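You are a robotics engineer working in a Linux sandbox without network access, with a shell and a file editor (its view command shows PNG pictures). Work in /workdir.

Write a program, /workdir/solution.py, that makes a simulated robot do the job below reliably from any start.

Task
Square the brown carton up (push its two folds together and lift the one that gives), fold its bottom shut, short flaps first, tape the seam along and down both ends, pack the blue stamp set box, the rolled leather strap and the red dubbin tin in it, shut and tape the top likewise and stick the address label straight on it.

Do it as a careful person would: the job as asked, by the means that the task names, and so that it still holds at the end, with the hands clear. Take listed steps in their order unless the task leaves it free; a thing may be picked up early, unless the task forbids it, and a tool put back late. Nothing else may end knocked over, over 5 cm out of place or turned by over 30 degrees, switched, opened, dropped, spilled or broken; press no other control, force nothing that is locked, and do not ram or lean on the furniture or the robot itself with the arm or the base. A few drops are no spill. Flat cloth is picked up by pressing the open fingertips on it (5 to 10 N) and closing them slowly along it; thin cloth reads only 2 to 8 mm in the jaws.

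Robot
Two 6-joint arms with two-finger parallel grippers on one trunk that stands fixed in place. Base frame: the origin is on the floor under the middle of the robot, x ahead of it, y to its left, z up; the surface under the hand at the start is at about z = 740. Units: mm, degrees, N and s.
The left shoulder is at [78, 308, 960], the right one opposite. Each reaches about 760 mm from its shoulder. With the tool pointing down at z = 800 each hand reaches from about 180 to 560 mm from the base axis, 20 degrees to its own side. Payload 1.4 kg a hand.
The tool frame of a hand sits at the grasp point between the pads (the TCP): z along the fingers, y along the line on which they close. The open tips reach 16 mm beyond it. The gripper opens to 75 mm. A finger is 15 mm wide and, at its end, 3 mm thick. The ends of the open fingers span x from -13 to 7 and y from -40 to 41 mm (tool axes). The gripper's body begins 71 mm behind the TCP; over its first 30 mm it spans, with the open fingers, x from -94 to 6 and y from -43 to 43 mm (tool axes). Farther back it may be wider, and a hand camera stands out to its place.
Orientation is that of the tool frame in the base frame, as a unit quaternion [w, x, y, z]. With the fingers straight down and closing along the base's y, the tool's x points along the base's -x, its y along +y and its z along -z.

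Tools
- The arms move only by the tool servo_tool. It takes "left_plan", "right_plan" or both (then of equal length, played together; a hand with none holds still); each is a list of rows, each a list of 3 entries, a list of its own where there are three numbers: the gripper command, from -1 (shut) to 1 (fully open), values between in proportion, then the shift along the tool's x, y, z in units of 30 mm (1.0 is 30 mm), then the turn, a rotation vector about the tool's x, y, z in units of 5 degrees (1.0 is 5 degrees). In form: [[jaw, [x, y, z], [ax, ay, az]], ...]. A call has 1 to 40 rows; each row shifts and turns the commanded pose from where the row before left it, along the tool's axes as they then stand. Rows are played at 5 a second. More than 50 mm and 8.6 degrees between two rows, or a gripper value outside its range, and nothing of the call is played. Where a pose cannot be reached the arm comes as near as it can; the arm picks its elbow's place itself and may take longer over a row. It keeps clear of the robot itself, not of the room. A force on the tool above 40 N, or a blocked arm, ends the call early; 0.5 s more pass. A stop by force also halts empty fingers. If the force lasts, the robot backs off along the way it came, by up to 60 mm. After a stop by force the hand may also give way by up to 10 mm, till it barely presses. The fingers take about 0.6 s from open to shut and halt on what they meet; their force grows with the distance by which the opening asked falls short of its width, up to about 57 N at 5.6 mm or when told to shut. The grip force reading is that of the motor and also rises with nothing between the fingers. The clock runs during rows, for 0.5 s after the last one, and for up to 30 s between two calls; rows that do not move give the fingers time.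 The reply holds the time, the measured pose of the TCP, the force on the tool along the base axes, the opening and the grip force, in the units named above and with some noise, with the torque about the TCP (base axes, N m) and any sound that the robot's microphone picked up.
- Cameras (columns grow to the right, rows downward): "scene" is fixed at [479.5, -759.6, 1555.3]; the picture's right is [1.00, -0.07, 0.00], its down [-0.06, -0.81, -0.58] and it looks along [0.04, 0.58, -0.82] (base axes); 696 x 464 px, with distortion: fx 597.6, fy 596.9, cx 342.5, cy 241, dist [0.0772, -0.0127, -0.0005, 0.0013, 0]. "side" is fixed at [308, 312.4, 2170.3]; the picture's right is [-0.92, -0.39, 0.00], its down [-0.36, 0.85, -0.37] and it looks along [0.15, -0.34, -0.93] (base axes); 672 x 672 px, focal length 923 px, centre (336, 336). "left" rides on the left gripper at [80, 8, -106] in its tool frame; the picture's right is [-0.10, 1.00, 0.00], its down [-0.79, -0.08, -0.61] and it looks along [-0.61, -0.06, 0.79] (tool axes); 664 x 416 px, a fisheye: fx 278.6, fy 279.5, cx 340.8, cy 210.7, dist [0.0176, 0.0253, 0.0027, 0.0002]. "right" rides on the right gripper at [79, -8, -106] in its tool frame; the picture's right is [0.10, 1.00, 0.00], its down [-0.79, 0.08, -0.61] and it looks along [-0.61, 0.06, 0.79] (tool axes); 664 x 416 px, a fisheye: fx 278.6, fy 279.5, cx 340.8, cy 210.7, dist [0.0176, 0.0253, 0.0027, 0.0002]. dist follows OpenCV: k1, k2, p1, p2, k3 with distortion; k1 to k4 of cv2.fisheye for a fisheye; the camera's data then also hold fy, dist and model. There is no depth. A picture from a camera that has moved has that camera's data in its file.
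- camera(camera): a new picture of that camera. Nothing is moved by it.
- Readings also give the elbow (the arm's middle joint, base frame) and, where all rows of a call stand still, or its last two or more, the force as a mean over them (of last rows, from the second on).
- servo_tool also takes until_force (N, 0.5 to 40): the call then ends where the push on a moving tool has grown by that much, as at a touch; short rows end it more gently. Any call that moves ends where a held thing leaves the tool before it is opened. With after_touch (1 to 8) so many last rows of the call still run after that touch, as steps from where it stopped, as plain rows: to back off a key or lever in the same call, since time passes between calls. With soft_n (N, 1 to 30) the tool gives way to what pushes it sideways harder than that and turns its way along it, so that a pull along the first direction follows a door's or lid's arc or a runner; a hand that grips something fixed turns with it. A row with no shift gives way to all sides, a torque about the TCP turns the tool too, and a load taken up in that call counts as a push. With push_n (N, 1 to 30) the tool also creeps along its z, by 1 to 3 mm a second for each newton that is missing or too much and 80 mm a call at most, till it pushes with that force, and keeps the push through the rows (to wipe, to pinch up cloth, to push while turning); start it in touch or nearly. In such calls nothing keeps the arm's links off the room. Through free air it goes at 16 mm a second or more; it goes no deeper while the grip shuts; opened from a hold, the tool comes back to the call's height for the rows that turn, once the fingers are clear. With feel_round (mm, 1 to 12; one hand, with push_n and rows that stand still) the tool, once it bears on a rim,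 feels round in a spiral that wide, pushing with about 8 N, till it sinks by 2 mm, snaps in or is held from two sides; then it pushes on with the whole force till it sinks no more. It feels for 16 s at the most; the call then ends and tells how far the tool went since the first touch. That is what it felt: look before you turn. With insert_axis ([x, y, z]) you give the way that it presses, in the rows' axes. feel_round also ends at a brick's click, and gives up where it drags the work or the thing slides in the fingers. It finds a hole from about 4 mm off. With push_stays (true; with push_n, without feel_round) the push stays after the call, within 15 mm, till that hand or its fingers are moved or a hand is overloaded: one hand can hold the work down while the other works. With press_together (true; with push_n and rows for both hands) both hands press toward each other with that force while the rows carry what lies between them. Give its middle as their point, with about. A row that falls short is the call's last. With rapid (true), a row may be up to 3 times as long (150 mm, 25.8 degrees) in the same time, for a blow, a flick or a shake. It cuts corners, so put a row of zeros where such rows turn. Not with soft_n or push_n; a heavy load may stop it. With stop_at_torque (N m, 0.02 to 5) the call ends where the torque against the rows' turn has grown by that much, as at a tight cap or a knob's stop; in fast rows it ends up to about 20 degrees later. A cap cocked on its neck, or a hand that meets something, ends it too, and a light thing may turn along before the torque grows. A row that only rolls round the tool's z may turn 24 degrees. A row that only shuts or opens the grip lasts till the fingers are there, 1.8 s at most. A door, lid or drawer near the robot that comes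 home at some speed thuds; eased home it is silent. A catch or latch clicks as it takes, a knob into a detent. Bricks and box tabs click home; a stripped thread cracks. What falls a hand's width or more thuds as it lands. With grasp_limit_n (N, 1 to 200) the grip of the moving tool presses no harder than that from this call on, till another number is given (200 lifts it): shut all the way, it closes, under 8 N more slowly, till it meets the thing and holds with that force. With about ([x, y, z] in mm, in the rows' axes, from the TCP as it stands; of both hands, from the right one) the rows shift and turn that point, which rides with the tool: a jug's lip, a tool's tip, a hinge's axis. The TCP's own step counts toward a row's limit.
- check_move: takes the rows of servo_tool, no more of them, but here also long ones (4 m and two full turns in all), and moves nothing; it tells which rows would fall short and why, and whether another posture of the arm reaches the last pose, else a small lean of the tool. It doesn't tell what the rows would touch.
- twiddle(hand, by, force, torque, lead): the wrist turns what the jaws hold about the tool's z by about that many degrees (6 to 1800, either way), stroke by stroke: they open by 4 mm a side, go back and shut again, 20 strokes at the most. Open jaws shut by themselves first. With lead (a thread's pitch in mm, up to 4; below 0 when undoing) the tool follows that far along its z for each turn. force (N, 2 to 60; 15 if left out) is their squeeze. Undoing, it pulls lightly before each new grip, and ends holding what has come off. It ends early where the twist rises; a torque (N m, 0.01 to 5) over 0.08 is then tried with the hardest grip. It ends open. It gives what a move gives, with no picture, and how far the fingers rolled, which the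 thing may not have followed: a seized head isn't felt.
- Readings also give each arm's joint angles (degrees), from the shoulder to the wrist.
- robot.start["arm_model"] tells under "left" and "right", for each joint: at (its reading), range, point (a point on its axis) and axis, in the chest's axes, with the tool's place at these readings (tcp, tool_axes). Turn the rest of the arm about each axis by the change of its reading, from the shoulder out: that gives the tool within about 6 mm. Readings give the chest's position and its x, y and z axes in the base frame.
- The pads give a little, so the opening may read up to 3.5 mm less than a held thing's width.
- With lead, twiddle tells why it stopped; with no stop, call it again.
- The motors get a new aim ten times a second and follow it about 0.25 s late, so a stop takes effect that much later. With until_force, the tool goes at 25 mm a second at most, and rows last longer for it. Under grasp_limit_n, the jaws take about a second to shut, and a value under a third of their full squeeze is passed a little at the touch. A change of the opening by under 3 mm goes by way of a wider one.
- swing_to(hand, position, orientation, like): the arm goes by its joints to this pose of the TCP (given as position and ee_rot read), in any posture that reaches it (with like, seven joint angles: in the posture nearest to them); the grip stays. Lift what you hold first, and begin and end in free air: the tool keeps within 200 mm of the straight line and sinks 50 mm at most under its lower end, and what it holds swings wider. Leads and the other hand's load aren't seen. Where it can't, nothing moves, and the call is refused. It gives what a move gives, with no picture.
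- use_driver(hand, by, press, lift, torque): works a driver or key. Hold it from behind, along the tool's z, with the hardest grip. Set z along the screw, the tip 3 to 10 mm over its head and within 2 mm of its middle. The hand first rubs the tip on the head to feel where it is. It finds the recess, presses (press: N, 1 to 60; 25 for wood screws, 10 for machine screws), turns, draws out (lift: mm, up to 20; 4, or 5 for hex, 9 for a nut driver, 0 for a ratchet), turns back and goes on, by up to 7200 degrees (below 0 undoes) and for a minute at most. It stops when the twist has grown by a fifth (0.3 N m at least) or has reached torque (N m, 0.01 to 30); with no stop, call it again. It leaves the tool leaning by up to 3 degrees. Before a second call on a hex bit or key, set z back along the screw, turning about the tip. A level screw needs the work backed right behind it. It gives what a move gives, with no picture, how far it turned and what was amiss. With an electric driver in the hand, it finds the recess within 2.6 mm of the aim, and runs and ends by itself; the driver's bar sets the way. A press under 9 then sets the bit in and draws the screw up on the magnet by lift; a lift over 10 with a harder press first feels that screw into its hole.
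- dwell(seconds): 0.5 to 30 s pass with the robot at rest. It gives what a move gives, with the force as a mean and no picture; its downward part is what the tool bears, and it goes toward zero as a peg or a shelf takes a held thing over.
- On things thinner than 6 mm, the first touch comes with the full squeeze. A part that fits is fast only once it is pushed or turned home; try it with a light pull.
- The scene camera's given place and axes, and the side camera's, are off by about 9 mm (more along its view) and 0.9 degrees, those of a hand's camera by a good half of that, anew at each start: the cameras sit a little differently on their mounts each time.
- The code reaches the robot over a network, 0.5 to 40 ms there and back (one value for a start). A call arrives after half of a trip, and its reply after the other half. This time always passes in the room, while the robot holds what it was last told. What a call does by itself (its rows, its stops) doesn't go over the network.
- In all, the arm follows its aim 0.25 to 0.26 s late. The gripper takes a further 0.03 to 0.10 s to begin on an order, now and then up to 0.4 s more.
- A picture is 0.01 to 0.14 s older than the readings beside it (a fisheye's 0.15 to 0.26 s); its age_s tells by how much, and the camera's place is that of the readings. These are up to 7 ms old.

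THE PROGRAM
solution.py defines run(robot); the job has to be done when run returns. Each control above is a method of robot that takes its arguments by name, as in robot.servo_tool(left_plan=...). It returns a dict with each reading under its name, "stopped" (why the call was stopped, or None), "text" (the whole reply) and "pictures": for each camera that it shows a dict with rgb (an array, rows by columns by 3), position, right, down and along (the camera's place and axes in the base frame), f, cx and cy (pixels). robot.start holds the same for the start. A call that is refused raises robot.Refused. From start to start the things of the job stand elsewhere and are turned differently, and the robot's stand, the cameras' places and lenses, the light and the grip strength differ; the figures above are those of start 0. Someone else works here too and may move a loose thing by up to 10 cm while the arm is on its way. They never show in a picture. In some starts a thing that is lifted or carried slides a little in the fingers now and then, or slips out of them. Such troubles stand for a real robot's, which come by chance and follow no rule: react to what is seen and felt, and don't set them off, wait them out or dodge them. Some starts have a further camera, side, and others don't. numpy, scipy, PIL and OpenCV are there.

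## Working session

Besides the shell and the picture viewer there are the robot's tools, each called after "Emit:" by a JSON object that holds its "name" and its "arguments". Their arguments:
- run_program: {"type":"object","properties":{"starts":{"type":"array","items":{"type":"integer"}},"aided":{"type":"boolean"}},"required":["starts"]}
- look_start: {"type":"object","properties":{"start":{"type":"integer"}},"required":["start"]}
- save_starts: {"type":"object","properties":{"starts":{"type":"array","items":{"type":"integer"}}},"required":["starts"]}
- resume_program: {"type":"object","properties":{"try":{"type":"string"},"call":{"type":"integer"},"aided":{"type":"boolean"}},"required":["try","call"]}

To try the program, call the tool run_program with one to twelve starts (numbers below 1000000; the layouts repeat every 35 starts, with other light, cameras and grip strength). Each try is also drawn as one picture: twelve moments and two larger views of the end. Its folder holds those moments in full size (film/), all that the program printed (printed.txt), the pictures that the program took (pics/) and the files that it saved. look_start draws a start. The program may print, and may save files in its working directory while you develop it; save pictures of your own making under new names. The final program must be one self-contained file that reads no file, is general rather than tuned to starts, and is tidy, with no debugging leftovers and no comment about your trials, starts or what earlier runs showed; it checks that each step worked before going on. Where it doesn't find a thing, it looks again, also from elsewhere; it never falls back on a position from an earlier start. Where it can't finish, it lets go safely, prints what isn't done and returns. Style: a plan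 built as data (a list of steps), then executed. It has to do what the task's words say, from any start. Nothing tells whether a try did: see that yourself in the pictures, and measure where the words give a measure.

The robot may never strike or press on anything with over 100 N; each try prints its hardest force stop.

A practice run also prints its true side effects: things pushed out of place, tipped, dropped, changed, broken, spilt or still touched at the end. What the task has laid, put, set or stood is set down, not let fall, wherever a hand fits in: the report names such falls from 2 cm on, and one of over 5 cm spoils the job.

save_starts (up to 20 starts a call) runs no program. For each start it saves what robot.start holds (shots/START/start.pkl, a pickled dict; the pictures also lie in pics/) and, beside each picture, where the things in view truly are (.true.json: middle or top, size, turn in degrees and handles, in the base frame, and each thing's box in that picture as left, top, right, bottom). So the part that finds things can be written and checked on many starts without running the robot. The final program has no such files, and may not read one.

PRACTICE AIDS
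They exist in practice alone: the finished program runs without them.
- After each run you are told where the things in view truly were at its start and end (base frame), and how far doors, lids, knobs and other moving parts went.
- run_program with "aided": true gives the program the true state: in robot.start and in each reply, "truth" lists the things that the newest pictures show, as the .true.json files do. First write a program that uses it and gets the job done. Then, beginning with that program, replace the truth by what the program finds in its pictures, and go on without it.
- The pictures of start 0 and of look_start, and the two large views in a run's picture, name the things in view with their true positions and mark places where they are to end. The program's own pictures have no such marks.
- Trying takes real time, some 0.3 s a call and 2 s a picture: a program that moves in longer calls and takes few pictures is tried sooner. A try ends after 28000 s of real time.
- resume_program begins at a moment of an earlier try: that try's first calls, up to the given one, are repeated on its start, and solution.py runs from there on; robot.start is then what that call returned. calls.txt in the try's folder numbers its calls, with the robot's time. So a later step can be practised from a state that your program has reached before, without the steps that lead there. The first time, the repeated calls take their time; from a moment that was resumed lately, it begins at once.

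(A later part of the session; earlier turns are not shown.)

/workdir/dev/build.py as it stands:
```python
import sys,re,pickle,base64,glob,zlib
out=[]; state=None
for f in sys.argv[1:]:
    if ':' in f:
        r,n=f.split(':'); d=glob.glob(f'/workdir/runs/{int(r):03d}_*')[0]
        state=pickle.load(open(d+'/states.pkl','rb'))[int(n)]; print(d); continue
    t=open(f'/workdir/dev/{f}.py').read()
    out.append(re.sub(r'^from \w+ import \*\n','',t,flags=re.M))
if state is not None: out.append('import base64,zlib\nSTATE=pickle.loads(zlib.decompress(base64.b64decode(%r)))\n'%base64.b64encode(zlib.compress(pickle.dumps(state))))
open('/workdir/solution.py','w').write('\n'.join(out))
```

Emit:
{"name": "run_program", "arguments": {"starts": [1039,1040,1041,1042]}}

```text
start 1039: the program ran to its end; ended at 929 s after 679 calls; force stops 0; side effects: none; picture: runs/110_start1039/film.png
truly, at the start (base frame, mm): brown carton middle [469.0, -106.0, 742.0], turned -95.0 degrees; blue stamp set box middle [479.0, 125.0, 762.0], turned -90.0 degrees; brown carton inside top [424.0, -102.0, 828.0], turned -95.0 degrees; rolled leather strap middle [391.0, 168.0, 760.0], turned -90.0 degrees; red dubbin tin middle [391.0, 82.0, 764.0], turned -90.0 degrees; address label middle [640.0, 95.0, 815.0], turned -111.0 degrees; brown carton front bottom flap middle [375.0, -98.0, 742.0], turned to 0.0 degrees (shut 90.0, open 0.0); brown carton back bottom flap middle [361.0, -268.0, 752.0], turned to 0.0 degrees (shut 90.0, open 0.0); brown carton left bottom flap middle [382.0, -64.0, 749.0], turned to 0.0 degrees (shut 90.0, open 0.0); prize tray middle [433.0, 125.0, 746.0], turned -90.0 degrees; brown carton right bottom flap middle [362.0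, -303.0, 745.0], turned to -0.0 degrees (shut 90.0, open 0.0); brown carton back wall middle [455.0, -275.0, 752.0], turned to 178.0 degrees (shut 90.0, open 0.0); brown carton left wall middle [471.0, -71.0, 749.0], turned to 2.0 degrees (shut 90.0, open 0.0); brown carton right wall middle [452.0, -311.0, 745.0], turned to 2.0 degrees (shut 90.0, open 0.0); brown carton front top flap middle [562.0, -114.0, 742.0], turned to 0.0 degrees (shut 90.0, open 0.0); brown carton left top flap middle [561.0, -78.0, 749.0], turned to 0.0 degrees (shut 90.0, open 0.0)
truly, at the end (base frame, mm): brown carton middle [519.0, -176.0, 792.0], turned -65.0 degrees; address label middle [479.0, -193.0, 845.0], turned -156.0 degrees; brown carton back top flap middle [401.0, -233.0, 843.0], turned to 89.9 degrees (shut 90.0, open 0.0); brown carton back wall middle [362.0, -252.0, 792.0], turned to 90.6 degrees (shut 90.0, open 0.0); brown carton right top flap middle [474.0, -285.0, 839.0], turned to 90.0 degrees (shut 90.0, open 0.0); brown carton right wall middle [493.0, -324.0, 792.0], turned to 89.4 degrees (shut 90.0, open 0.0); red tape gun middle [494.0, -544.0, 769.0], turned -3.0 degrees; brown carton front top flap middle [480.0, -195.0, 843.0], turned to 90.3 degrees (shut 90.0, open 0.0); brown carton left top flap middle [407.0, -143.0, 839.0], turned to 90.0 degrees (shut 90.0, open 0.0); prize tray middle [433.0, 125.0, 746.0], turned -90.0 degrees; brown carton left wall middle [388.0, -104.0, 792.0], turned to 89.4 degrees (shut 90.0, open 0.0)
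truly, parts that move: brown carton front bottom flap turns from 90 (shut) to 0 (open) degrees: 0 at the start, 0 to 90.3 on the way, 90 at the end; brown carton back bottom flap turns from 90 (shut) to 0 (open) degrees: 0 at the start, 0 to 90.3 on the way, 90 at the end; brown carton left bottom flap turns from 90 (shut) to 0 (open) degrees: 0 at the start, 0 to 92.1 on the way, 89.7 at the end; brown carton right bottom flap turns from 90 (shut) to 0 (open) degrees: -0 at the start, -0 to 104.5 on the way, 89.7 at the end; brown carton back wall turns from 90 (shut) to 0 (open) degrees: 178 at the start, 45 to 178 on the way, 90.6 at the end; brown carton left wall turns from 90 (shut) to 0 (open) degrees: 2 at the start, 2 to 135 on the way, 89.4 at the end; brown carton right wall turns from 90 (shut) to 0 (open) degrees: 2 at the start, 2 to 135 on the way, 89.4 at the end; brown carton front top flap turns from 90 (shut) to 0 (open) degrees: 0 at the start, -1.9 to 90.3 on the way, 90.3 at the end
The carton is packed, taped and labelled.

start 1040: the program ran to its end; ended at 1055 s after 782 calls; force stops 1, the hardest at 40 N; side effects: winner label is still touched; picture: runs/110_start1040/film.png
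truly, at the start (base frame, mm): brown carton middle [522.0, -31.0, 742.0], turned -92.0 degrees; blue stamp set box middle [514.0, 201.0, 762.0], turned -93.0 degrees; brown carton inside top [478.0, -30.0, 828.0], turned -92.0 degrees; rolled leather strap middle [428.0, 249.0, 760.0], turned -93.0 degrees; red dubbin tin middle [423.0, 164.0, 764.0], turned -93.0 degrees; address label middle [673.0, 170.0, 815.0], turned -97.0 degrees; brown carton front bottom flap middle [428.0, -28.0, 742.0], turned to 0.0 degrees (shut 90.0, open 0.0); brown carton left bottom flap middle [433.0, 7.0, 749.0], turned to 0.0 degrees (shut 90.0, open 0.0); brown carton back bottom flap middle [423.0, -198.0, 752.0], turned to 0.0 degrees (shut 90.0, open 0.0); brown carton right bottom flap middle [426.0, -233.0, 745.0], turned to -0.0 degrees (shut 90.0, open 0.0); brown carton left wall middle [523.0, 4.0, 749.0], turned to 2.0 degrees (shut 90.0, open 0.0); brown carton back wall middle [517.0, -201.0, 752.0], turned to 178.0 degrees (shut 90.0, open 0.0); brown carton right wall middle [516.0, -236.0, 745.0], turned to 2.0 degrees (shut 90.0, open 0.0); prize tray middle [468.0, 204.0, 746.0], turned -93.0 degrees; brown carton left top flap middle [613.0, 1.0, 749.0], turned to 0.0 degrees (shut 90.0, open 0.0); brown carton front top flap middle [616.0, -34.0, 742.0], turned to 0.0 degrees (shut 90.0, open 0.0)
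truly, at the end (base frame, mm): brown carton middle [519.0, -171.0, 792.0], turned -63.0 degrees; address label middle [272.0, 368.0, 924.0], turned 179.0 degrees; brown carton back top flap middle [403.0, -231.0, 843.0], turned to 90.1 degrees (shut 90.0, open 0.0); brown carton back wall middle [364.0, -250.0, 792.0], turned to 90.6 degrees (shut 90.0, open 0.0); brown carton right top flap middle [476.0, -281.0, 839.0], turned to 90.0 degrees (shut 90.0, open 0.0); brown carton right wall middle [496.0, -320.0, 792.0], turned to 89.4 degrees (shut 90.0, open 0.0); brown carton right bottom flap middle [476.0, -281.0, 745.0], turned to 89.7 degrees (shut 90.0, open 0.0); brown carton front top flap middle [480.0, -190.0, 843.0], turned to 90.2 degrees (shut 90.0, open 0.0); brown carton left top flap middle [406.0, -140.0, 839.0], turned to 90.0 degrees (shut 90.0, open 0.0); prize tray middle [468.0, 204.0, 746.0], turned -93.0 degrees; red tape gun middle [566.0, -451.0, 769.0], turned 20.0 degrees; brown carton left wall middle [387.0, -102.0, 792.0], turned to 89.4 degrees (shut 90.0, open 0.0)
truly, parts that move: brown carton front bottom flap turns from 90 (shut) to 0 (open) degrees: 0 at the start, 0 to 90.3 on the way, 90 at the end; brown carton left bottom flap turns from 90 (shut) to 0 (open) degrees: 0 at the start, 0 to 95.3 on the way, 89.7 at the end; brown carton back bottom flap turns from 90 (shut) to 0 (open) degrees: 0 at the start, 0 to 90.3 on the way, 90 at the end; brown carton right bottom flap turns from 90 (shut) to 0 (open) degrees: -0 at the start, -0 to 102.1 on the way, 89.7 at the end; brown carton left wall turns from 90 (shut) to 0 (open) degrees: 2 at the start, 2 to 135 on the way, 89.4 at the end; brown carton back wall turns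 from 90 (shut) to 0 (open) degrees: 178 at the start, 45 to 178 on the way, 90.6 at the end; brown carton right wall turns from 90 (shut) to 0 (open) degrees: 2 at the start, 2 to 90 on the way, 89.4 at the end; brown carton left top flap turns from 90 (shut) to 0 (open) degrees: 0 at the start, 0 to 94.2 on the way, 90 at the end
Could not peel the label off: the move was stopped: stopped in row 1 (left hand): the force on the tool passed its limit at 40 N (the readings are from after the stop); the commanded pose is now the measured one.
Could not peel the label off: the label is nowhere to be seen.
Could not peel the label off: the label is nowhere to be seen.
Could not peel the label off: the label is nowhere to be seen.
Could not peel the label off: the label is nowhere to be seen.
Not done: peel the label off; lay the label on the top; press the label down; see that the label sits straight.

start 1041: the program ran to its end; ended at 936 s after 670 calls; force stops 0; side effects: none; picture: runs/110_start1041/film.png
truly, at the start (base frame, mm): blue stamp set box middle [465.0, 163.0, 762.0], turned -94.0 degrees; brown carton inside top [425.0, -94.0, 828.0], turned -95.0 degrees; rolled leather strap middle [380.0, 212.0, 760.0], turned -94.0 degrees; red dubbin tin middle [374.0, 126.0, 764.0], turned -94.0 degrees; address label middle [600.0, 163.0, 815.0], turned -101.0 degrees; brown carton front bottom flap middle [376.0, -90.0, 742.0], turned to 0.0 degrees (shut 90.0, open 0.0); brown carton left bottom flap middle [383.0, -55.0, 749.0], turned to 0.0 degrees (shut 90.0, open 0.0); prize tray middle [419.0, 166.0, 746.0], turned -94.0 degrees; brown carton back bottom flap middle [362.0, -259.0, 752.0], turned to 0.0 degrees (shut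 90.0, open 0.0); brown carton left wall middle [472.0, -62.0, 749.0], turned to 2.0 degrees (shut 90.0, open 0.0); brown carton right bottom flap middle [363.0, -295.0, 745.0], turned to -0.0 degrees (shut 90.0, open 0.0); brown carton back wall middle [456.0, -267.0, 752.0], turned to 178.0 degrees (shut 90.0, open 0.0); brown carton right wall middle [453.0, -302.0, 745.0], turned to 2.0 degrees (shut 90.0, open 0.0); brown carton left top flap middle [562.0, -70.0, 749.0], turned to 0.0 degrees (shut 90.0, open 0.0); brown carton front top flap middle [563.0, -105.0, 742.0], turned to 0.0 degrees (shut 90.0, open 0.0); brown carton back top flap middle [549.0, -274.0, 752.0], turned to 0.0 degrees (shut 90.0, open 0.0)
truly, at the end (base frame, mm): brown carton middle [520.0, -171.0, 792.0], turned -64.0 degrees; address label middle [480.0, -190.0, 845.0], turned -155.0 degrees; brown carton back top flap middle [403.0, -229.0, 843.0], turned to 89.9 degrees (shut 90.0, open 0.0); brown carton back wall middle [364.0, -247.0, 792.0], turned to 90.7 degrees (shut 90.0, open 0.0); brown carton right top flap middle [476.0, -280.0, 839.0], turned to 90.0 degrees (shut 90.0, open 0.0); red tape gun middle [486.0, -449.0, 769.0], turned -10.0 degrees; brown carton right wall middle [495.0, -319.0, 792.0], turned to 89.3 degrees (shut 90.0, open 0.0); brown carton front top flap middle [481.0, -189.0, 843.0], turned to 90.3 degrees (shut 90.0, open 0.0); prize tray middle [419.0, 166.0, 746.0], turned -94.0 degrees; brown carton left top flap middle [409.0, -138.0, 839.0], turned to 90.0 degrees (shut 90.0, open 0.0); brown carton left wall middle [390.0, -99.0, 792.0], turned to 89.3 degrees (shut 90.0, open 0.0)
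truly, parts that move: brown carton front bottom flap turns from 90 (shut) to 0 (open) degrees: 0 at the start, 0 to 90.3 on the way, 90 at the end; brown carton left bottom flap turns from 90 (shut) to 0 (open) degrees: 0 at the start, 0 to 94 on the way, 89.7 at the end; brown carton back bottom flap turns from 90 (shut) to 0 (open) degrees: 0 at the start, 0 to 90.3 on the way, 90 at the end; brown carton left wall turns from 90 (shut) to 0 (open) degrees: 2 at the start, 2 to 135 on the way, 89.3 at the end; brown carton right bottom flap turns from 90 (shut) to 0 (open) degrees: -0 at the start, -0 to 99.8 on the way, 89.7 at the end; brown carton back wall turns from 90 (shut) to 0 (open) degrees: 178 at the start, 45 to 178 on the way, 90.7 at the end; brown carton right wall turns from 90 (shut) to 0 (open) degrees: 2 at the start, 2 to 93.7 on the way, 89.3 at the end; brown carton left top flap turns from 90 (shut) to 0 (open) degrees: 0 at the start, 0 to 92.9 on the way, 90 at the end
The carton is packed, taped and labelled.

start 1042: the program ran to its end; ended at 948 s after 685 calls; force stops 0; side effects: none; picture: runs/110_start1042/film.png
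truly, at the start (base frame, mm): brown carton middle [431.0, -134.0, 742.0], turned -88.0 degrees; blue stamp set box middle [419.0, 110.0, 762.0], turned -97.0 degrees; brown carton inside top [386.0, -136.0, 828.0], turned -88.0 degrees; rolled leather strap middle [336.0, 163.0, 760.0], turned -97.0 degrees; red dubbin tin middle [326.0, 78.0, 764.0], turned -97.0 degrees; address label middle [565.0, 87.0, 815.0], turned -67.0 degrees; brown carton left bottom flap middle [340.0, -102.0, 749.0], turned to 0.0 degrees (shut 90.0, open 0.0); brown carton front bottom flap middle [337.0, -138.0, 742.0], turned to 0.0 degrees (shut 90.0, open 0.0); brown carton left wall middle [429.0, -99.0, 749.0], turned to 2.0 degrees (shut 90.0, open 0.0); brown carton back bottom flap middle [342.0, -307.0, 752.0], turned to 0.0 degrees (shut 90.0, open 0.0); prize tray middle [373.0, 116.0, 746.0], turned -97.0 degrees; brown carton back wall middle [436.0, -304.0, 752.0], turned to 178.0 degrees (shut 90.0, open 0.0); brown carton right bottom flap middle [348.0, -342.0, 745.0], turned to -0.0 degrees (shut 90.0, open 0.0); brown carton left top flap middle [519.0, -96.0, 749.0], turned to 0.0 degrees (shut 90.0, open 0.0); brown carton right wall middle [437.0, -340.0, 745.0], turned to 2.0 degrees (shut 90.0, open 0.0); brown carton front top flap middle [524.0, -131.0, 742.0], turned to 0.0 degrees (shut 90.0, open 0.0)
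truly, at the end (base frame, mm): brown carton middle [535.0, -168.0, 792.0], turned -63.0 degrees; address label middle [495.0, -190.0, 845.0], turned -153.0 degrees; brown carton back top flap middle [419.0, -229.0, 843.0], turned to 90.0 degrees (shut 90.0, open 0.0); brown carton back wall middle [381.0, -249.0, 792.0], turned to 90.6 degrees (shut 90.0, open 0.0); brown carton right top flap middle [494.0, -279.0, 839.0], turned to 90.0 degrees (shut 90.0, open 0.0); brown carton right wall middle [514.0, -317.0, 792.0], turned to 89.4 degrees (shut 90.0, open 0.0); red tape gun middle [506.0, -487.0, 769.0], turned -3.0 degrees; brown carton front top flap middle [496.0, -188.0, 843.0], turned to 90.3 degrees (shut 90.0, open 0.0); brown carton left top flap middle [422.0, -139.0, 839.0], turned to 90.0 degrees (shut 90.0, open 0.0); prize tray middle [373.0, 115.0, 746.0], turned -97.0 degrees; brown carton left bottom flap middle [422.0, -139.0, 745.0], turned to 89.7 degrees (shut 90.0, open 0.0); brown carton left wall middle [402.0, -101.0, 792.0], turned to 89.4 degrees (shut 90.0, open 0.0)
truly, parts that move: brown carton left bottom flap turns from 90 (shut) to 0 (open) degrees: 0 at the start, 0 to 95.6 on the way, 89.7 at the end; brown carton front bottom flap turns from 90 (shut) to 0 (open) degrees: 0 at the start, 0 to 90.3 on the way, 90 at the end; brown carton left wall turns from 90 (shut) to 0 (open) degrees: 2 at the start, 2 to 135 on the way, 89.4 at the end; brown carton back bottom flap turns from 90 (shut) to 0 (open) degrees: 0 at the start, 0 to 90.3 on the way, 90 at the end; brown carton back wall turns from 90 (shut) to 0 (open) degrees: 178 at the start, 45 to 178 on the way, 90.6 at the end; brown carton right bottom flap turns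 from 90 (shut) to 0 (open) degrees: -0 at the start, -0 to 103 on the way, 89.7 at the end; brown carton left top flap turns from 90 (shut) to 0 (open) degrees: 0 at the start, 0 to 94.8 on the way, 90 at the end; brown carton right wall turns from 90 (shut) to 0 (open) degrees: 2 at the start, 2 to 135 on the way, 89.4 at the end
Could not pack the stamp set box: the move was stopped: stopped in row 7 (right hand): the held thing left the tool; the commanded pose is now the measured one.
The carton is packed, taped and labelled.
```

```bash
cd /workdir; grep -n -i "stop" runs/110_start1040/calls.txt | cut -c1-200 | tail -5; awk '$1>615 && $1<700' runs/110_start1040/calls.txt | cut -c1-150; grep -n "def peel_label" -B25 -A60 src/g_job.py
```

```text
616 867.5 s camera
617 869.1 s servo_tool
618 870.7 s servo_tool
619 871.7 s dwell
620 871.8 s camera
621 871.8 s camera
622 871.8 s camera
623 871.9 s camera
624 875.9 s servo_tool
625 880.1 s servo_tool
626 883.3 s servo_tool
627 884.4 s servo_tool
628 888.6 s servo_tool
629 891.1 s servo_tool
630 892.1 s dwell
631 892.1 s camera
632 892.2 s camera
633 892.2 s camera
634 892.2 s camera
635 895.5 s servo_tool
636 896.5 s dwell
637 896.5 s camera
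638 896.6 s camera
639 896.6 s camera
640 897.8 s servo_tool
641 900.1 s servo_tool
642 901.2 s servo_tool
643 902.0 s servo_tool
644 903.1 s servo_tool
645 903.9 s servo_tool
646 904.6 s servo_tool
647 905.6 s servo_tool
648 907.1 s dwell
649 909.1 s servo_tool
650 909.9 s swing_to
651 911.8 s servo_tool
652 913.3 s dwell
653 915.2 s servo_tool
654 916.0 s swing_to
655 919.9 s servo_tool
656 923.5 s servo_tool
657 924.6 s dwell
658 924.6 s camera
659 924.6 s camera
660 924.6 s camera
661 927.2 s servo_tool
662 928.2 s dwell
663 928.2 s camera
664 928.3 s camera
665 928.3 s camera
666 932.2 s servo_tool
667 933.3 s dwell
668 933.3 s camera
669 933.3 s camera
670 933.4 s camera
671 936.9 s servo_tool
672 938.0 s dwell
673 938.0 s camera
674 938.0 s camera
675 938.0 s camera
676 940.5 s dwell
677 942.3 s servo_tool
678 943.3 s servo_tool
679 944.8 s dwell
680 946.3 s servo_tool
681 948.1 s servo_tool
682 951.5 s servo_tool
683 952.5 s dwell
684 952.6 s camera
685 952.6 s camera
686 952.6 s camera
687 955.1 s servo_tool
688 956.1 s dwell
689 956.1 s camera
690 956.2 s camera
691 956.2 s camera
692 960.1 s servo_tool
693 961.1 s dwell
694 961.2 s camera
695 961.2 s camera
696 961.2 s camera
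697 964.9 s servo_tool
698 965.9 s dwell
699 965.9 s camera
354-        path = floor @ ways[rig.choose(right, floor @ ways, np.abs(along[:, 0] - alongs[0]) * 1.5, **context)]
355-        rig.travel(right, path[0], step=30)
356-        return path, 9 * floor[:3, :3] @ unit(vec(across, 2 * alongs[0], 0))
357-    set_down(job, right, *job.approach('carton', [right], come))
358-
359-
360-# --------------------------------------------------------------------------------------------------- the label
361-
362-LABEL_FIELD = spot(43, 0, TOP, -90)  # on the far flap, along the seam
363-FREE_LENGTH = 95  # of the label beyond the fingertips
364-
365-
366-def laying_paths(job, pinches):
367-    """Ways of the left hand that lay the label down on the top, far end first, for each pinch."""
368-    rise = np.array([55, 42, 32, 22, 12, 4])
369-    arc = job.frame('carton') @ LABEL_FIELD @ shift(57 - FREE_LENGTH * cos(rise), 0, FREE_LENGTH * sin(rise))
370-    return arc @ aim(0, np.array([[62], [68], [56]])) @ pinches[..., None, None, :, :]
371-
372-
373-def dabbing_ways(job):
374-    """The right fingertip in the middle of the label and then all over it, for each slant of the hand."""
375-    points = job.frame('carton') @ LABEL_FIELD @ pose(np.r_[[(25, 0, 0)], patch((40, 0, -40), (-23, 0, 23), 0)])
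376-    return points @ (aim(*every(np.arange(60, 200, 15), (25, 40), (-60, -30, 0, 30, 60))) @ BY_TIP)[:, None]
377-
378-
379:def peel_label(job):
380-    """Pinches the end that overhangs the feeder, and lifts it over the rest so that the label peels."""
381-    rig, left = job.rig, job.left
382-    skew, pitch, roll = (a[:, None] for a in every((0, 15, -15, 30, -30), (60, 70, 50), (90, -90)))
383-    pinches = turn(Z, roll) @ turn(Y, skew) @ BY_TIP
384-    onward = rig.rate(left, laying_paths(job, pinches[:, 0]), opening=0, touching=20, other=NOTHING).max(-1)
385-    back, peeled, steeper = np.array([(55, 0, 0), (27, 0, 0), (0, 0, 0), (0, 25, 8), (0, 60, 10), (0, 135, 5)]).T
386-    job.approach('label', [left], lambda: job.watch(left, origin(job.frame('label')) + 815 * Z, 200, 25))
387-    paths = job.frame('label') @ shift(-39 - back + 0.4 * peeled, 0, 815 + 0.8 * peeled) @ aim(0, pitch - steeper) @ pinches
388-    best = rig.choose(left, paths, np.arange(len(paths)) - 3 * np.minimum(onward, 12), opening=40, ignore=['label'])
389-    rig.travel(left, paths[best, 0], 40)
390-    for T in paths[best, 1:3]:
391-        rig.move({left: T}, settle=2)
392-    rig.jaws({left: 0})
393-    rig.move({left: paths[best, 3:]}, step=5)
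394-    view = study(rig.look(left, fixed=False)[0])
395-    feeder = apply(job.frame('label'), patch((0, 25, 50), (-25, 0, 25), 815))
396-    require(np.multiply(*view.sample(view.colours['white'], feeder[None])).mean() < 0.1, 'the label is still on the feeder')
397-    job.grasp[left] = pinches[best, 0]
398-    left.held = carry(inv(job.grasp[left]), vec(*every(5, (-22, 22), (20, 50, 80), 18)))
399-
400-
401-def lay_label(job):
402-    """Lays the label on the top, and pins it while the left hand lets go."""
403-    rig, left, right = job.rig, job.left, job.right
404-
405-    def come():
406-        paths = laying_paths(job, job.grasp[left])
407-        path = paths[rig.choose(left, paths, np.arange(3) * 5, opening=0, touching=20, other=NOTHING)]
408-        job.watch(right, apply(job.frame('carton'), -80 * Y), 330, 45, -job.frame('carton')[:3, 1])
409-        rig.travel(left, path[0], step=30, settle=2)
410-        return path
411-    if left.held.size:
412-        rig.move({left: job.approach('carton', [right], come)[1:]}, step=5)
413-        left.held = NOTHING
414-        pins = dabbing_ways(job)[:, :1]
415-        pin = pins[rig.choose(right, pins, opening=0, touching=4), 0]
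416-        rig.travel(right, shift(z=35) @ pin, 0)
417-        rig.move({right: pin}, {right: -6 * Z}, step=8)
418-        rig.move({left: shift(z=5) @ left.goal}, openings={left: 10}, rows=3)
419-        rig.move({left: left.goal @ shift(z=-60)}, step=6)
420-        rig.move({right: shift(z=30) @ pin}, {right: NO_FORCE})
421-
422-
423-def press_label(job):
424-    rig, right = job.rig, job.right
425-
426-    def come():
427-        ways = dabbing_ways(job)[:, 1:]
428-        dabs = ways[rig.choose(right, ways, norm(right.joints(ways[:, 0]) - right.q) / 10, opening=0, touching=4)]
429-        rig.travel(right, shift(z=20) @ dabs[0], 0)
430-        return dabs
431-    job.rest(job.left)
432-    for T in job.approach('carton', [right], come):
433-        rig.move({right: shift(z=14) @ np.array([right.goal, T])}, {right: NO_FORCE}, rows=2)
434-        rig.move({right: T}, {right: -9 * Z}, step=5)
435-    rig.move({right: shift(z=50) @ right.goal}, {right: NO_FORCE})
436-
437-
438-def check_label(job):
439-    field = job.frame('carton') @ LABEL_FIELD
```

View /workdir/runs/110_start1040/film.png

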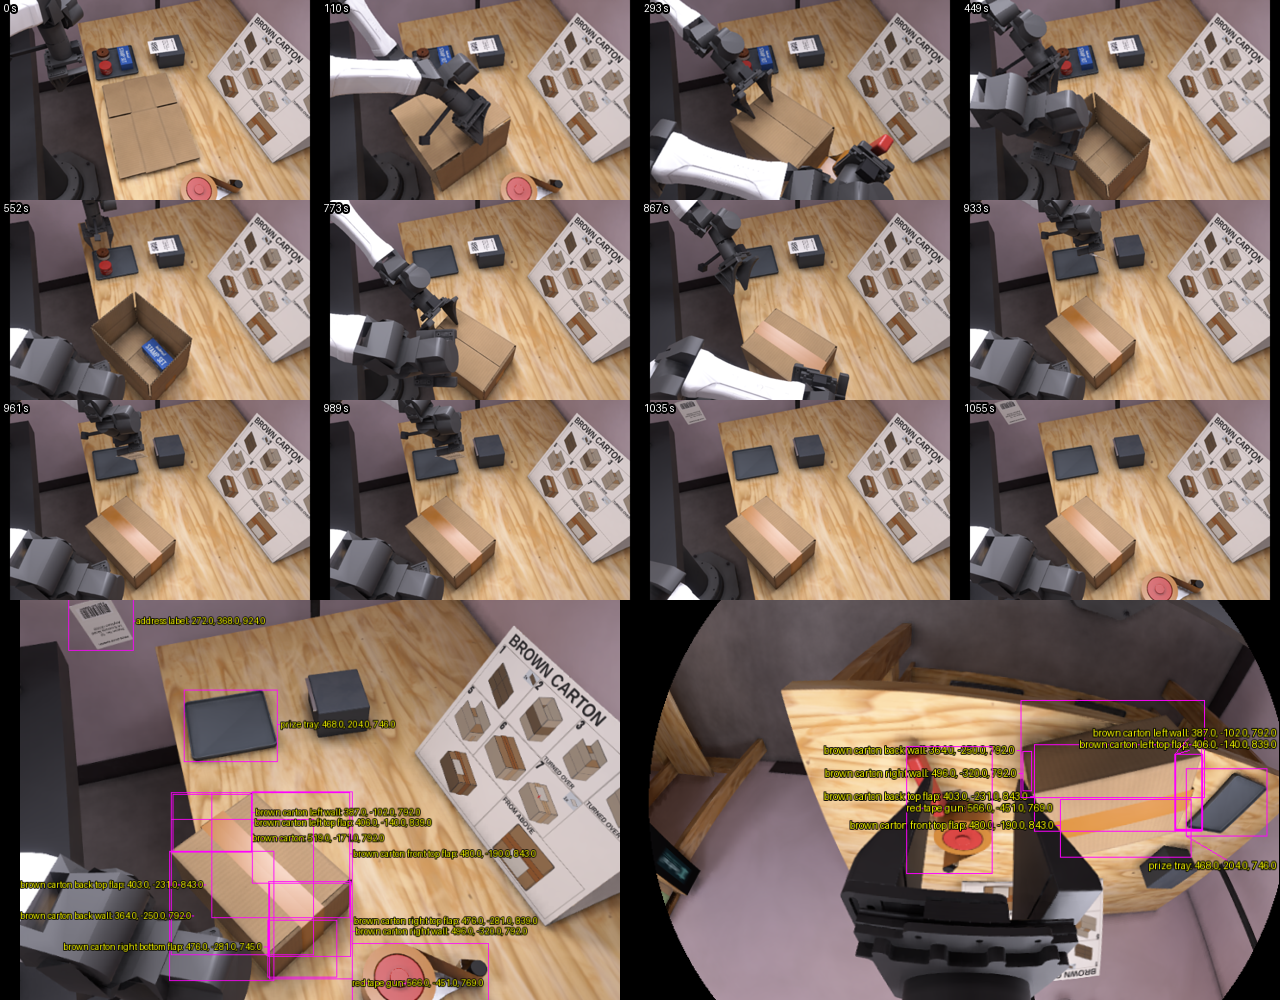

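```bash
cd /workdir && python3 src/proof.py 110 220 && cp v/a.png v/b.png; python3 src/build.py retry=1 trace=14-15 film=scene,left last=14; sed -n 1,319p src/c_rig.py
```

```text
from b_cam import *
# ----------------------------------------------------------------------------------------------------- motion

STIFFNESS = np.radians([300, 350, 280, 12, 12, 12])  # N m a degree
FRICTION = np.array([0.05, 0.27, 0.15, 0.68, 0.58, 1.0])  # degrees by which a moving joint trails
NOTHING = np.zeros((0, 4))
NO_FORCE = (np.zeros(3), FINGERTIP)
# An arm's flaws: nudge of its camera's mount (6), nudge of its base (6), joint offsets (6), degrees of give a N m (4).
USUAL_FLAWS = np.r_[np.zeros(18), 0.05, 0.0, 0.36, 0.75]
FLAW_SPREAD = np.r_[[5] * 3, [.5] * 3, [4] * 3, [.6] * 3, [1.0] * 3, [2.5] * 3, .1, .1, .3, .3]


class Arm:
    """One arm: where it is read, where it truly is, and what it was last told."""

    def __init__(self, name, reply):
        self.name = name
        self.chain = Chain(reply['arm_model'][name], pose(reply['chest position'], np.array(reply['chest axes']).T))
        self.flaws = USUAL_FLAWS
        self.opening, self.held, self.weight, self.adrift = 75.0, NOTHING, NO_FORCE, False
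        self.read(reply)
        self.restart()

    def read(self, reply):
        w, x, y, z = reply[self.name + '_ee_rot']
        self.reading = pose(reply[self.name + '_position'], Rotation.from_quat([x, y, z, w]).as_matrix())
        self.q = self.chain.joints(self.reading)
        self.width, self.angles = reply[self.name + '_width'], list(reply[self.name + '_joint angles'])

    def restart(self):
        """Goes on from the reading, as the robot does after a stop."""
        self.command, self.push = self.reading, NO_FORCE
        self.trim, self.drag = np.zeros(6), np.zeros(6)
        self.goal = self.here

    def loads(self, push=None):
        force, point = push or self.push
        return [self.weight, (-force, point)]

    def stance(self, flaws):
        return nudge(pose(self.chain.base), flaws[6:12]) @ pose(-self.chain.base)

    def unread(self, q, loads, flaws):
        """The part of the joint angles that the motors do not read."""
        return flaws[12:18] + sum(self.chain.torques(q, loads)) * np.r_[0, flaws[18:], 0]

    def true_tool(self, q, loads, flaws):
        return self.stance(flaws) @ self.chain.tool(q + self.unread(q, loads, flaws))

    def true_camera(self, view, flaws):
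        mount = inv(self.chain.tool(view.posture[0])) @ view.given
        return self.true_tool(*view.posture, flaws) @ mount @ nudge(np.eye(4), flaws[:6])

    @property
    def here(self):
        return self.true_tool(self.q, self.loads(), self.flaws)

    @property
    def astray(self):
        """How far the point that pushes is from where it was sent."""
        return apply(self.here, self.push[1]) - apply(self.goal, self.push[1])

    @property
    def above(self):
        return self.astray[2]

    def joints(self, T, push=None):
        """The joint readings at which the tool is truly at T."""
        true = self.chain.joints(inv(self.stance(self.flaws)) @ T)
        return true - self.unread(true - self.flaws[12:18], self.loads(push), self.flaws)

    def balls(self, q=None, opening=None):
        q = self.q if q is None else q
        true = q + self.unread(q, self.loads(), self.flaws)
        balls = self.chain.balls(true, self.width if opening is None else opening, self.held)
        balls[..., :3] = apply(self.stance(self.flaws), balls[..., :3])
        return balls

    def orders(self, path, push, opening):
        """The openings and poses to command so that the tool follows true poses, ahead of the joints' friction and give."""
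        q = self.joints(np.array([self.goal, *path]), push)
        share = np.minimum(np.arange(len(q)) / min(len(path), 5), 1)[:, None]
        old, new = (self.chain.torques(q, self.loads(p))[1] for p in (self.push, push))
        give = (old * (1 - share) + new * share) / STIFFNESS
        openings, orders = np.linspace(self.opening, opening, len(q)), []
        for k in range(1, len(q)):
            self.drag = np.clip(self.drag + (q[k] - q[k - 1]) / 0.5, -1, 1)
            self.trim = self.trim * np.exp(-norm(q[k] - q[k - 1]) / 30)
            angles = np.clip(q[k] - give[k] + self.drag * FRICTION + self.trim, *(self.chain.limits + [[.7], [-.7]]))
            orders.append((openings[k], self.chain.tool(angles)))
        self.goal, self.push, self.opening = path[-1], push, opening
        return orders

    def rows(self, orders):
        """The rows that give these orders, each with the order that it leads up to."""
        rows = []
        for opening, target in orders:
            way = change(self.command, target)
            parts = int(max(norm(way[:3]) / 49, norm(way[3:]) / 8.5)) + 1
            for T in nudge(self.command, np.outer(np.arange(1, parts + 1) / parts, way)):
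                step, self.command = change(np.eye(4), inv(self.command) @ T), T
                rows.append(([opening / 37.5 - 1, list(step[:3] / 30), list(step[3:] / 5)], (opening, T)))
        return rows


class Rig:
    """Both arms and the cameras. Poses are true ones, and travel keeps clear of the blocks in room."""

    def __init__(self, robot):
        self.robot = robot
        self.left, self.right = self.arms = [Arm(name, robot.start) for name in ('left', 'right')]
        self.fixed = {name: np.zeros(6) for name in ('scene', 'side') if name in robot.start['pictures']}
        self.room = dict(FURNITURE)
        self.heard = ''
        self.random = np.random.default_rng(0)

    def other(self, arm):
        return self.right if arm is self.left else self.left

    def take(self, reply):
        for arm in self.arms:
            arm.read(reply)
        self.heard += f" {reply.get('heard') or ''}"
        return reply

    def wait(self, seconds):
        self.take(self.robot.dwell(seconds=seconds))

    def play(self, paths, pushes=None, openings=None, **options):
        """Leads arms along their paths together, a pose a row. A push is a force, or a force and a point of the tool."""
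        pushes = {arm: (pushes or {}).get(arm, arm.push) for arm in paths}
        pushes = {arm: p if isinstance(p, tuple) else (p, FINGERTIP) for arm, p in pushes.items()}
        for arm, path in paths.items():
            require(arm.chain.slack(arm.joints(np.array(path))).min() > -1.5, f'the {arm.name} hand cannot reach')
        self.send({arm: arm.orders(path, pushes[arm], (openings or {}).get(arm, arm.opening)) for arm, path in paths.items()}, options)

    def send(self, orders, options):
        """Gives the arms their orders. If they stop only because a flap has slid off the fingers, they go on."""
        plans = {arm: arm.rows(each) for arm, each in orders.items()}
        count = max(map(len, plans.values()))
        for arm, rows in plans.items():
            rows += arm.rows(orders[arm][-1:]) * (count - len(rows))
        for first in range(0, count, 40):
            part = {arm.name + '_plan': [row for row, _ in rows[first:first + 40]] for arm, rows in plans.items()}
            reply = self.take(self.robot.servo_tool(**part, **options))
            trouble = reply['stopped'] or next((key for key in reply if 'out of reach' in key), None)
            for arm in self.arms:
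                arm.adrift |= bool(trouble)
            slid = re.search(r'row (\d+) \((\w+) hand\): the held thing left', trouble or '')
            if slid and not getattr(self, slid[2]).held.size:
                rest = {arm: [order for _, order in plans[arm][first + int(slid[1]) - 1:]] if arm in plans else [(arm.opening, arm.command)]
                        for arm in self.arms}
                for arm in self.arms:
                    arm.command = arm.reading
                return self.send(rest, options)
            if trouble:
                for arm in self.arms if reply['stopped'] else orders:
                    arm.restart()
                raise Failed(f'the move was stopped: {trouble}')

    def anchor(self, arm):
        """Rows are steps from the commanded pose, which is known only roughly after a stop. This sets it anew."""
        orientation = np.roll(Rotation.from_matrix(arm.reading[:3, :3]).as_quat(), 1)
        with suppress(self.robot.Refused):
            reply = self.robot.swing_to(hand=arm.name, position=list(origin(arm.reading)), orientation=list(orientation), like=arm.angles)
            arm.restart()
            arm.adrift = bool(self.take(reply)['stopped'])

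    def move(self, goals, pushes=None, step=12, rows=1, settle=0, **options):
        """Moves arms in straight lines through their poses, by step mm a row."""
        goals = {**{arm: arm.goal for arm in pushes or {}}, **goals}
        goals = {arm: np.reshape(T, (-1, 4, 4)) for arm, T in goals.items()}
        paths = {arm: [arm.goal] for arm in goals}
        legs = max(map(len, goals.values()))
        for leg in range(legs):
            ways = {arm: change(paths[arm][-1], T[min(leg, len(T) - 1)]) for arm, T in goals.items()}
            count = max(max(norm(w[:3]) / step, norm(w[3:]) / min(step / 2, 6.5)) for w in ways.values())
            count = int(np.ceil(max(count, rows, 3 / legs if pushes else 1)))
            for arm, way in ways.items():
                paths[arm] += list(nudge(paths[arm][-1], np.outer(np.arange(1, count + 1) / count, way)))
        self.play({arm: path[1:] for arm, path in paths.items()}, pushes, **options)
        self.settle(goals, settle)

    def settle(self, arms, tries=2):
        """Trims the commands until the hands, in free air, are where they were sent."""
        for _ in range(tries):
            off = [arm for arm in arms if norm(change(arm.here, arm.goal) * [1, 1, 1, 1.5, 1.5, 1.5]) > 1.8]
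            for arm in off:
                error = arm.joints(arm.goal) - arm.q
                arm.trim = arm.trim + error
            if off:
                self.play({arm: [arm.goal] for arm in off})

    def feel_down(self, arm, T, step):
        """Lowers a hand toward a pose in short steps, until something bears it."""
        way, free = change(arm.goal, T), arm.above
        count = int(np.ceil(-way[2] / step))
        for stop in nudge(arm.goal, np.outer(np.arange(1, count + 1) / count, way)):
            self.move({arm: stop})
            if arm.above - free > 4.5:
                self.move({arm: shift(z=arm.above - free - 1) @ stop})
                return

    def jaws(self, openings, force=200):
        for arm, opening in openings.items():
            arm.opening = opening
        self.move({arm: arm.goal for arm in openings}, rows=4 if force == 200 else 7, grasp_limit_n=force)

    def gaps(self, arm, q, opening=None, touching=0, graze=0, ignore=(), also=(), other=None, sag=0):
        """The arm's gaps to each thing in the room and to the other arm; its first balls may be touching things."""
        balls = arm.balls(q, opening) - (0, 0, sag, 0)
        groups = [group for name, group in self.room.items() if name not in ignore] + [also]
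        gaps = [off_blocks(balls[..., touching:, :], group).min(-1) + graze for group in groups]
        other = self.other(arm).balls() if other is None else other
        return vec(*gaps, off_balls(balls, other).min(-1) - 28 if other.size else np.inf)

    def rate(self, arm, paths, **context):
        """How comfortably the arm does each of some paths: under zero, it cannot."""
        q = arm.joints(paths)
        slack = arm.chain.slack(q).min(-1)
        ease = np.minimum(1.5 * (slack - 2), 25)
        fit = slack > 0
        if fit.any():
            ease[fit] = np.minimum(ease[fit], self.gaps(arm, q[fit], **context).min((-2, -1)))
        return np.where(fit, ease, ease - 100)

    def choose(self, arm, paths, cost=0, **context):
        """The number of the path that suits the arm best."""
        ease = self.rate(arm, paths, **context)
        require(ease.max() > -10, f'the {arm.name} hand has no room to work')
        return np.argmax(np.where(ease >= min(ease.max(), 2), ease - cost, -np.inf))

    def route(self, arm, goal, opening):
        """A way by the joints to the goal that keeps clear of everything, found on a random roadmap."""
        ends = arm.joints(np.array([arm.goal, goal]))
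        require(arm.chain.slack(ends[1]) > 0, f'the {arm.name} hand cannot reach')
        weights = np.array([7, 7, 6, 4, 3, 1.5])

        def gaps(q):
            """With either opening, and also when the hand hangs low, as it does on the move and more so with a load."""
            return np.concatenate([self.gaps(arm, q, arm.opening), self.gaps(arm, q, opening, sag=20 if arm.held.size else 5)], -1)

        def free(q):
            wanted = (end_gaps + 0.1 * norm((q[:, None] - ends) * weights)[..., None]).min(1)
            return (gaps(q) > np.minimum(wanted, 20)).all(-1)

        def line(a, b, step):
            return np.linspace(a, b, int(norm((b - a) * weights) / step) + 2)

        def batches():
            """No stops at first, then stops over and behind both ends, then stops farther and farther off the line."""
            yield NOTHING
            up, back = every((10, 60, 120, 200), (0, 60, 120))
            yield np.concatenate([arm.joints(shift(z=up) @ T @ shift(z=-back)) for T in (arm.goal, goal)])
            for spread in (12, 20, 30, 45):
                on_line = ends[0] + self.random.random((5 * spread, 1)) * (ends[1] - ends[0])
                yield on_line + self.random.normal(0, spread, on_line.shape) * [.6, .8, 1, 1.4, 1, 1]
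        nodes, shut, end_gaps = ends, [], np.minimum(gaps(ends), 22) - 3
        for new in batches():
            if new.size:
                nodes = np.r_[nodes, new[(arm.chain.slack(new) > 3) & free(new)]]
            lengths = (norm((nodes[:, None] - nodes) * weights) + 30) ** (1.15 if new.size else 1)
            for _ in range(150):
                for i, j in shut:
                    lengths[i, j] = lengths[j, i] = np.inf
                before = shortest_path(lengths, indices=0, return_predecessors=True)[1]
                if before[1] < 0:
                    break
                stops = [1]
                while stops[0]:
                    stops.insert(0, before[stops[0]])
                legs = list(zip(stops, stops[1:]))
                bad = [(i, j) for i, j in legs if not free(line(nodes[i], nodes[j], 12)).all()]
                if not bad:
                    return np.concatenate([line(nodes[i], nodes[j], 4)[1:] for i, j in legs])
                shut += bad
        raise Failed(f'the {arm.name} hand finds no free way')

    def travel(self, arm, goal, opening=None, step=45, settle=0):
        """Takes a hand through free air to a pose, setting its opening on the way."""
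        if arm.adrift:
            self.anchor(arm)
        opening = arm.opening if opening is None else opening
        way = arm.true_tool(self.route(arm, goal, opening), arm.loads(), arm.flaws)
        path = [arm.goal]
        for T in way[:-1]:
            d = change(path[-1], T)
            if max(norm(d[:3]) / (step - 5), norm(d[3:]) / 6) > 1:
                path.append(T)
        arm.opening = opening
        self.play({arm: path[1:] + [goal]}, {arm: NO_FORCE})
        self.settle([arm], settle)

    def withdraw(self, arm):
        """Takes the load off a hand and draws it back or up, whichever way is freest."""
        arm.goal, arm.trim = arm.here, np.zeros(6)
        ways = unit(np.array([Z, Z - arm.goal[:3, 2], -arm.goal[:3, 2]]))
        paths = pose(ways[:, None] * np.arange(0, 81, 10)[:, None]) @ arm.goal
        q = arm.joints(paths)
        reached = np.minimum.accumulate(arm.chain.slack(q) > min(arm.chain.slack(arm.q) - 0.5, 4), 1)
        best = np.argmax(np.where(reached, np.minimum(self.gaps(arm, q).min(-1), 30), 0).sum(1))
        self.move({arm: paths[best, max(reached[best].sum() - 1, 0)]}, {arm: NO_FORCE})

    def look(self, *arms, fixed=True):
        """Pictures from the cameras of these arms and from the fixed ones."""
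        if arms:
            self.wait(0.5)
        views = []
        for source in [*arms, *(self.fixed if fixed else ())]:
            name = getattr(source, 'name', source)
            view = View(name, self.robot.camera(camera=name)['pictures'][name])
            if source in arms:
                view.posture = source.q, source.loads()
                view.T = source.true_camera(view, source.flaws)
            else:
                view.T = nudge(view.given, self.fixed[name])
            view.arms = np.concatenate([arm.balls() for arm in self.arms])
            views.append(view)
        return views
```

View /workdir/v/b.png

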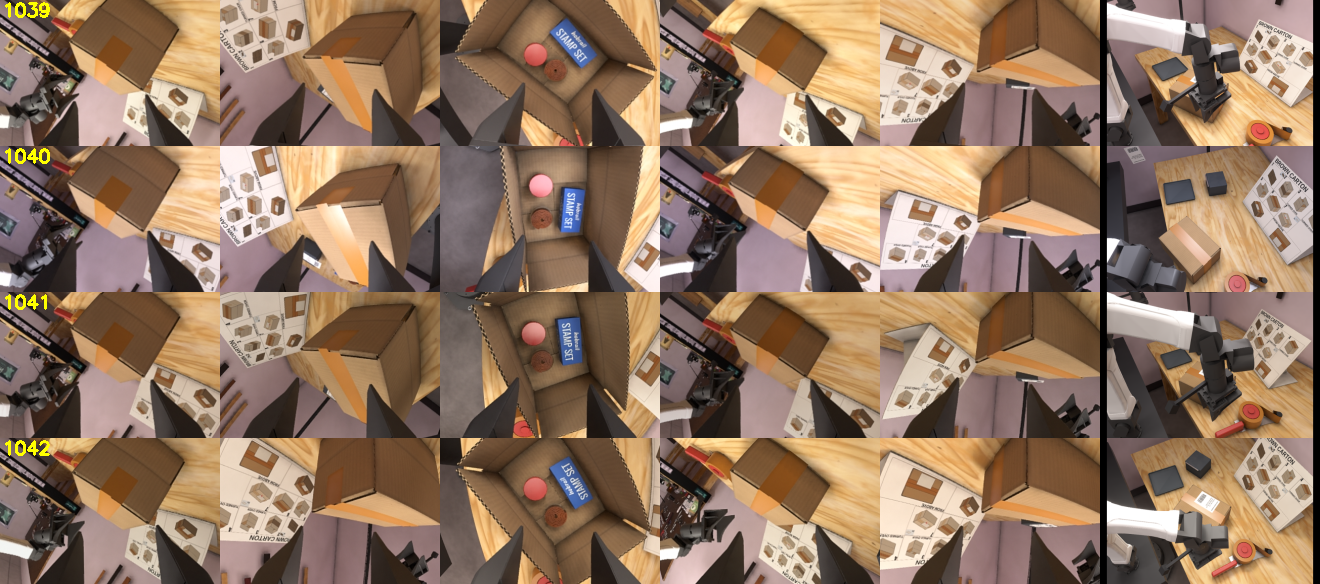

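Emit:
{"name": "run_program", "arguments": {"starts": [1040], "aided": true}}

```text
start 1040: the program ran to its end; ended at 494 s after 334 calls; force stops 0; side effects: none; picture: runs/111_start1040/film.png
truly, at the start (base frame, mm): brown carton middle [522.0, -31.0, 742.0], turned -92.0 degrees; blue stamp set box middle [514.0, 201.0, 762.0], turned -93.0 degrees; brown carton inside top [478.0, -30.0, 828.0], turned -92.0 degrees; rolled leather strap middle [428.0, 249.0, 760.0], turned -93.0 degrees; red dubbin tin middle [423.0, 164.0, 764.0], turned -93.0 degrees; address label middle [673.0, 170.0, 815.0], turned -97.0 degrees; brown carton front bottom flap middle [428.0, -28.0, 742.0], turned to 0.0 degrees (shut 90.0, open 0.0); brown carton left bottom flap middle [433.0, 7.0, 749.0], turned to 0.0 degrees (shut 90.0, open 0.0); brown carton back bottom flap middle [423.0, -198.0, 752.0], turned to 0.0 degrees (shut 90.0, open 0.0); brown carton right bottom flap middle [426.0, -233.0, 745.0], turned to -0.0 degrees (shut 90.0, open 0.0); brown carton left wall middle [523.0, 4.0, 749.0], turned to 2.0 degrees (shut 90.0, open 0.0); brown carton back wall middle [517.0, -201.0, 752.0], turned to 178.0 degrees (shut 90.0, open 0.0); brown carton right wall middle [516.0, -236.0, 745.0], turned to 2.0 degrees (shut 90.0, open 0.0); prize tray middle [468.0, 204.0, 746.0], turned -93.0 degrees; brown carton left top flap middle [613.0, 1.0, 749.0], turned to 0.0 degrees (shut 90.0, open 0.0); brown carton front top flap middle [616.0, -34.0, 742.0], turned to 0.0 degrees (shut 90.0, open 0.0)
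truly, at the end (base frame, mm): brown carton middle [409.0, -284.0, 876.0], turned -57.0 degrees; blue stamp set box middle [514.0, 201.0, 762.0], turned -93.0 degrees; brown carton inside top [482.0, -237.0, 921.0], turned -57.0 degrees; rolled leather strap middle [428.0, 249.0, 760.0], turned -93.0 degrees; red dubbin tin middle [423.0, 164.0, 764.0], turned -93.0 degrees; address label middle [673.0, 170.0, 815.0], turned -97.0 degrees; brown carton front bottom flap middle [438.0, -265.0, 953.0], turned to 52.9 degrees (shut 90.0, open 0.0); brown carton front top flap middle [410.0, -284.0, 783.0], turned to 1.2 degrees (shut 90.0, open 0.0); brown carton right bottom flap middle [528.0, -304.0, 924.0], turned to 88.8 degrees (shut 90.0, open 0.0); brown carton right wall middle [550.0, -340.0, 876.0], turned to 88.1 degrees (shut 90.0, open 0.0); brown carton left bottom flap middle [439.0, -174.0, 924.0], turned to 88.8 degrees (shut 90.0, open 0.0); brown carton back bottom flap middle [528.0, -212.0, 953.0], turned to 52.9 degrees (shut 90.0, open 0.0); brown carton right top flap middle [550.0, -340.0, 787.0], turned to 1.2 degrees (shut 90.0, open 0.0); brown carton left wall middle [416.0, -137.0, 876.0], turned to 88.1 degrees (shut 90.0, open 0.0); prize tray middle [468.0, 204.0, 746.0], turned -93.0 degrees; brown carton back wall middle [557.0, -193.0, 876.0], turned to 91.9 degrees (shut 90.0, open 0.0)
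truly, parts that move: brown carton front bottom flap turns from 90 (shut) to 0 (open) degrees: 0 at the start, 0 to 90.3 on the way, 52.9 at the end; brown carton left bottom flap turns from 90 (shut) to 0 (open) degrees: 0 at the start, 0 to 96 on the way, 88.8 at the end; brown carton back bottom flap turns from 90 (shut) to 0 (open) degrees: 0 at the start, 0 to 90.3 on the way, 52.9 at the end; brown carton right bottom flap turns from 90 (shut) to 0 (open) degrees: -0 at the start, -0 to 101.1 on the way, 88.8 at the end; brown carton left wall turns from 90 (shut) to 0 (open) degrees: 2 at the start, 2 to 135 on the way, 88.1 at the end; brown carton back wall turns from 90 (shut) to 0 (open) degrees: 178 at the start, 45 to 178 on the way, 91.9 at the end; brown carton right wall turns from 90 (shut) to 0 (open) degrees: 2 at the start, 2 to 92.5 on the way, 88.1 at the end; brown carton left top flap turns from 90 (shut) to 0 (open) degrees: 0 at the start, 0 to 0 on the way, 0 at the end
```

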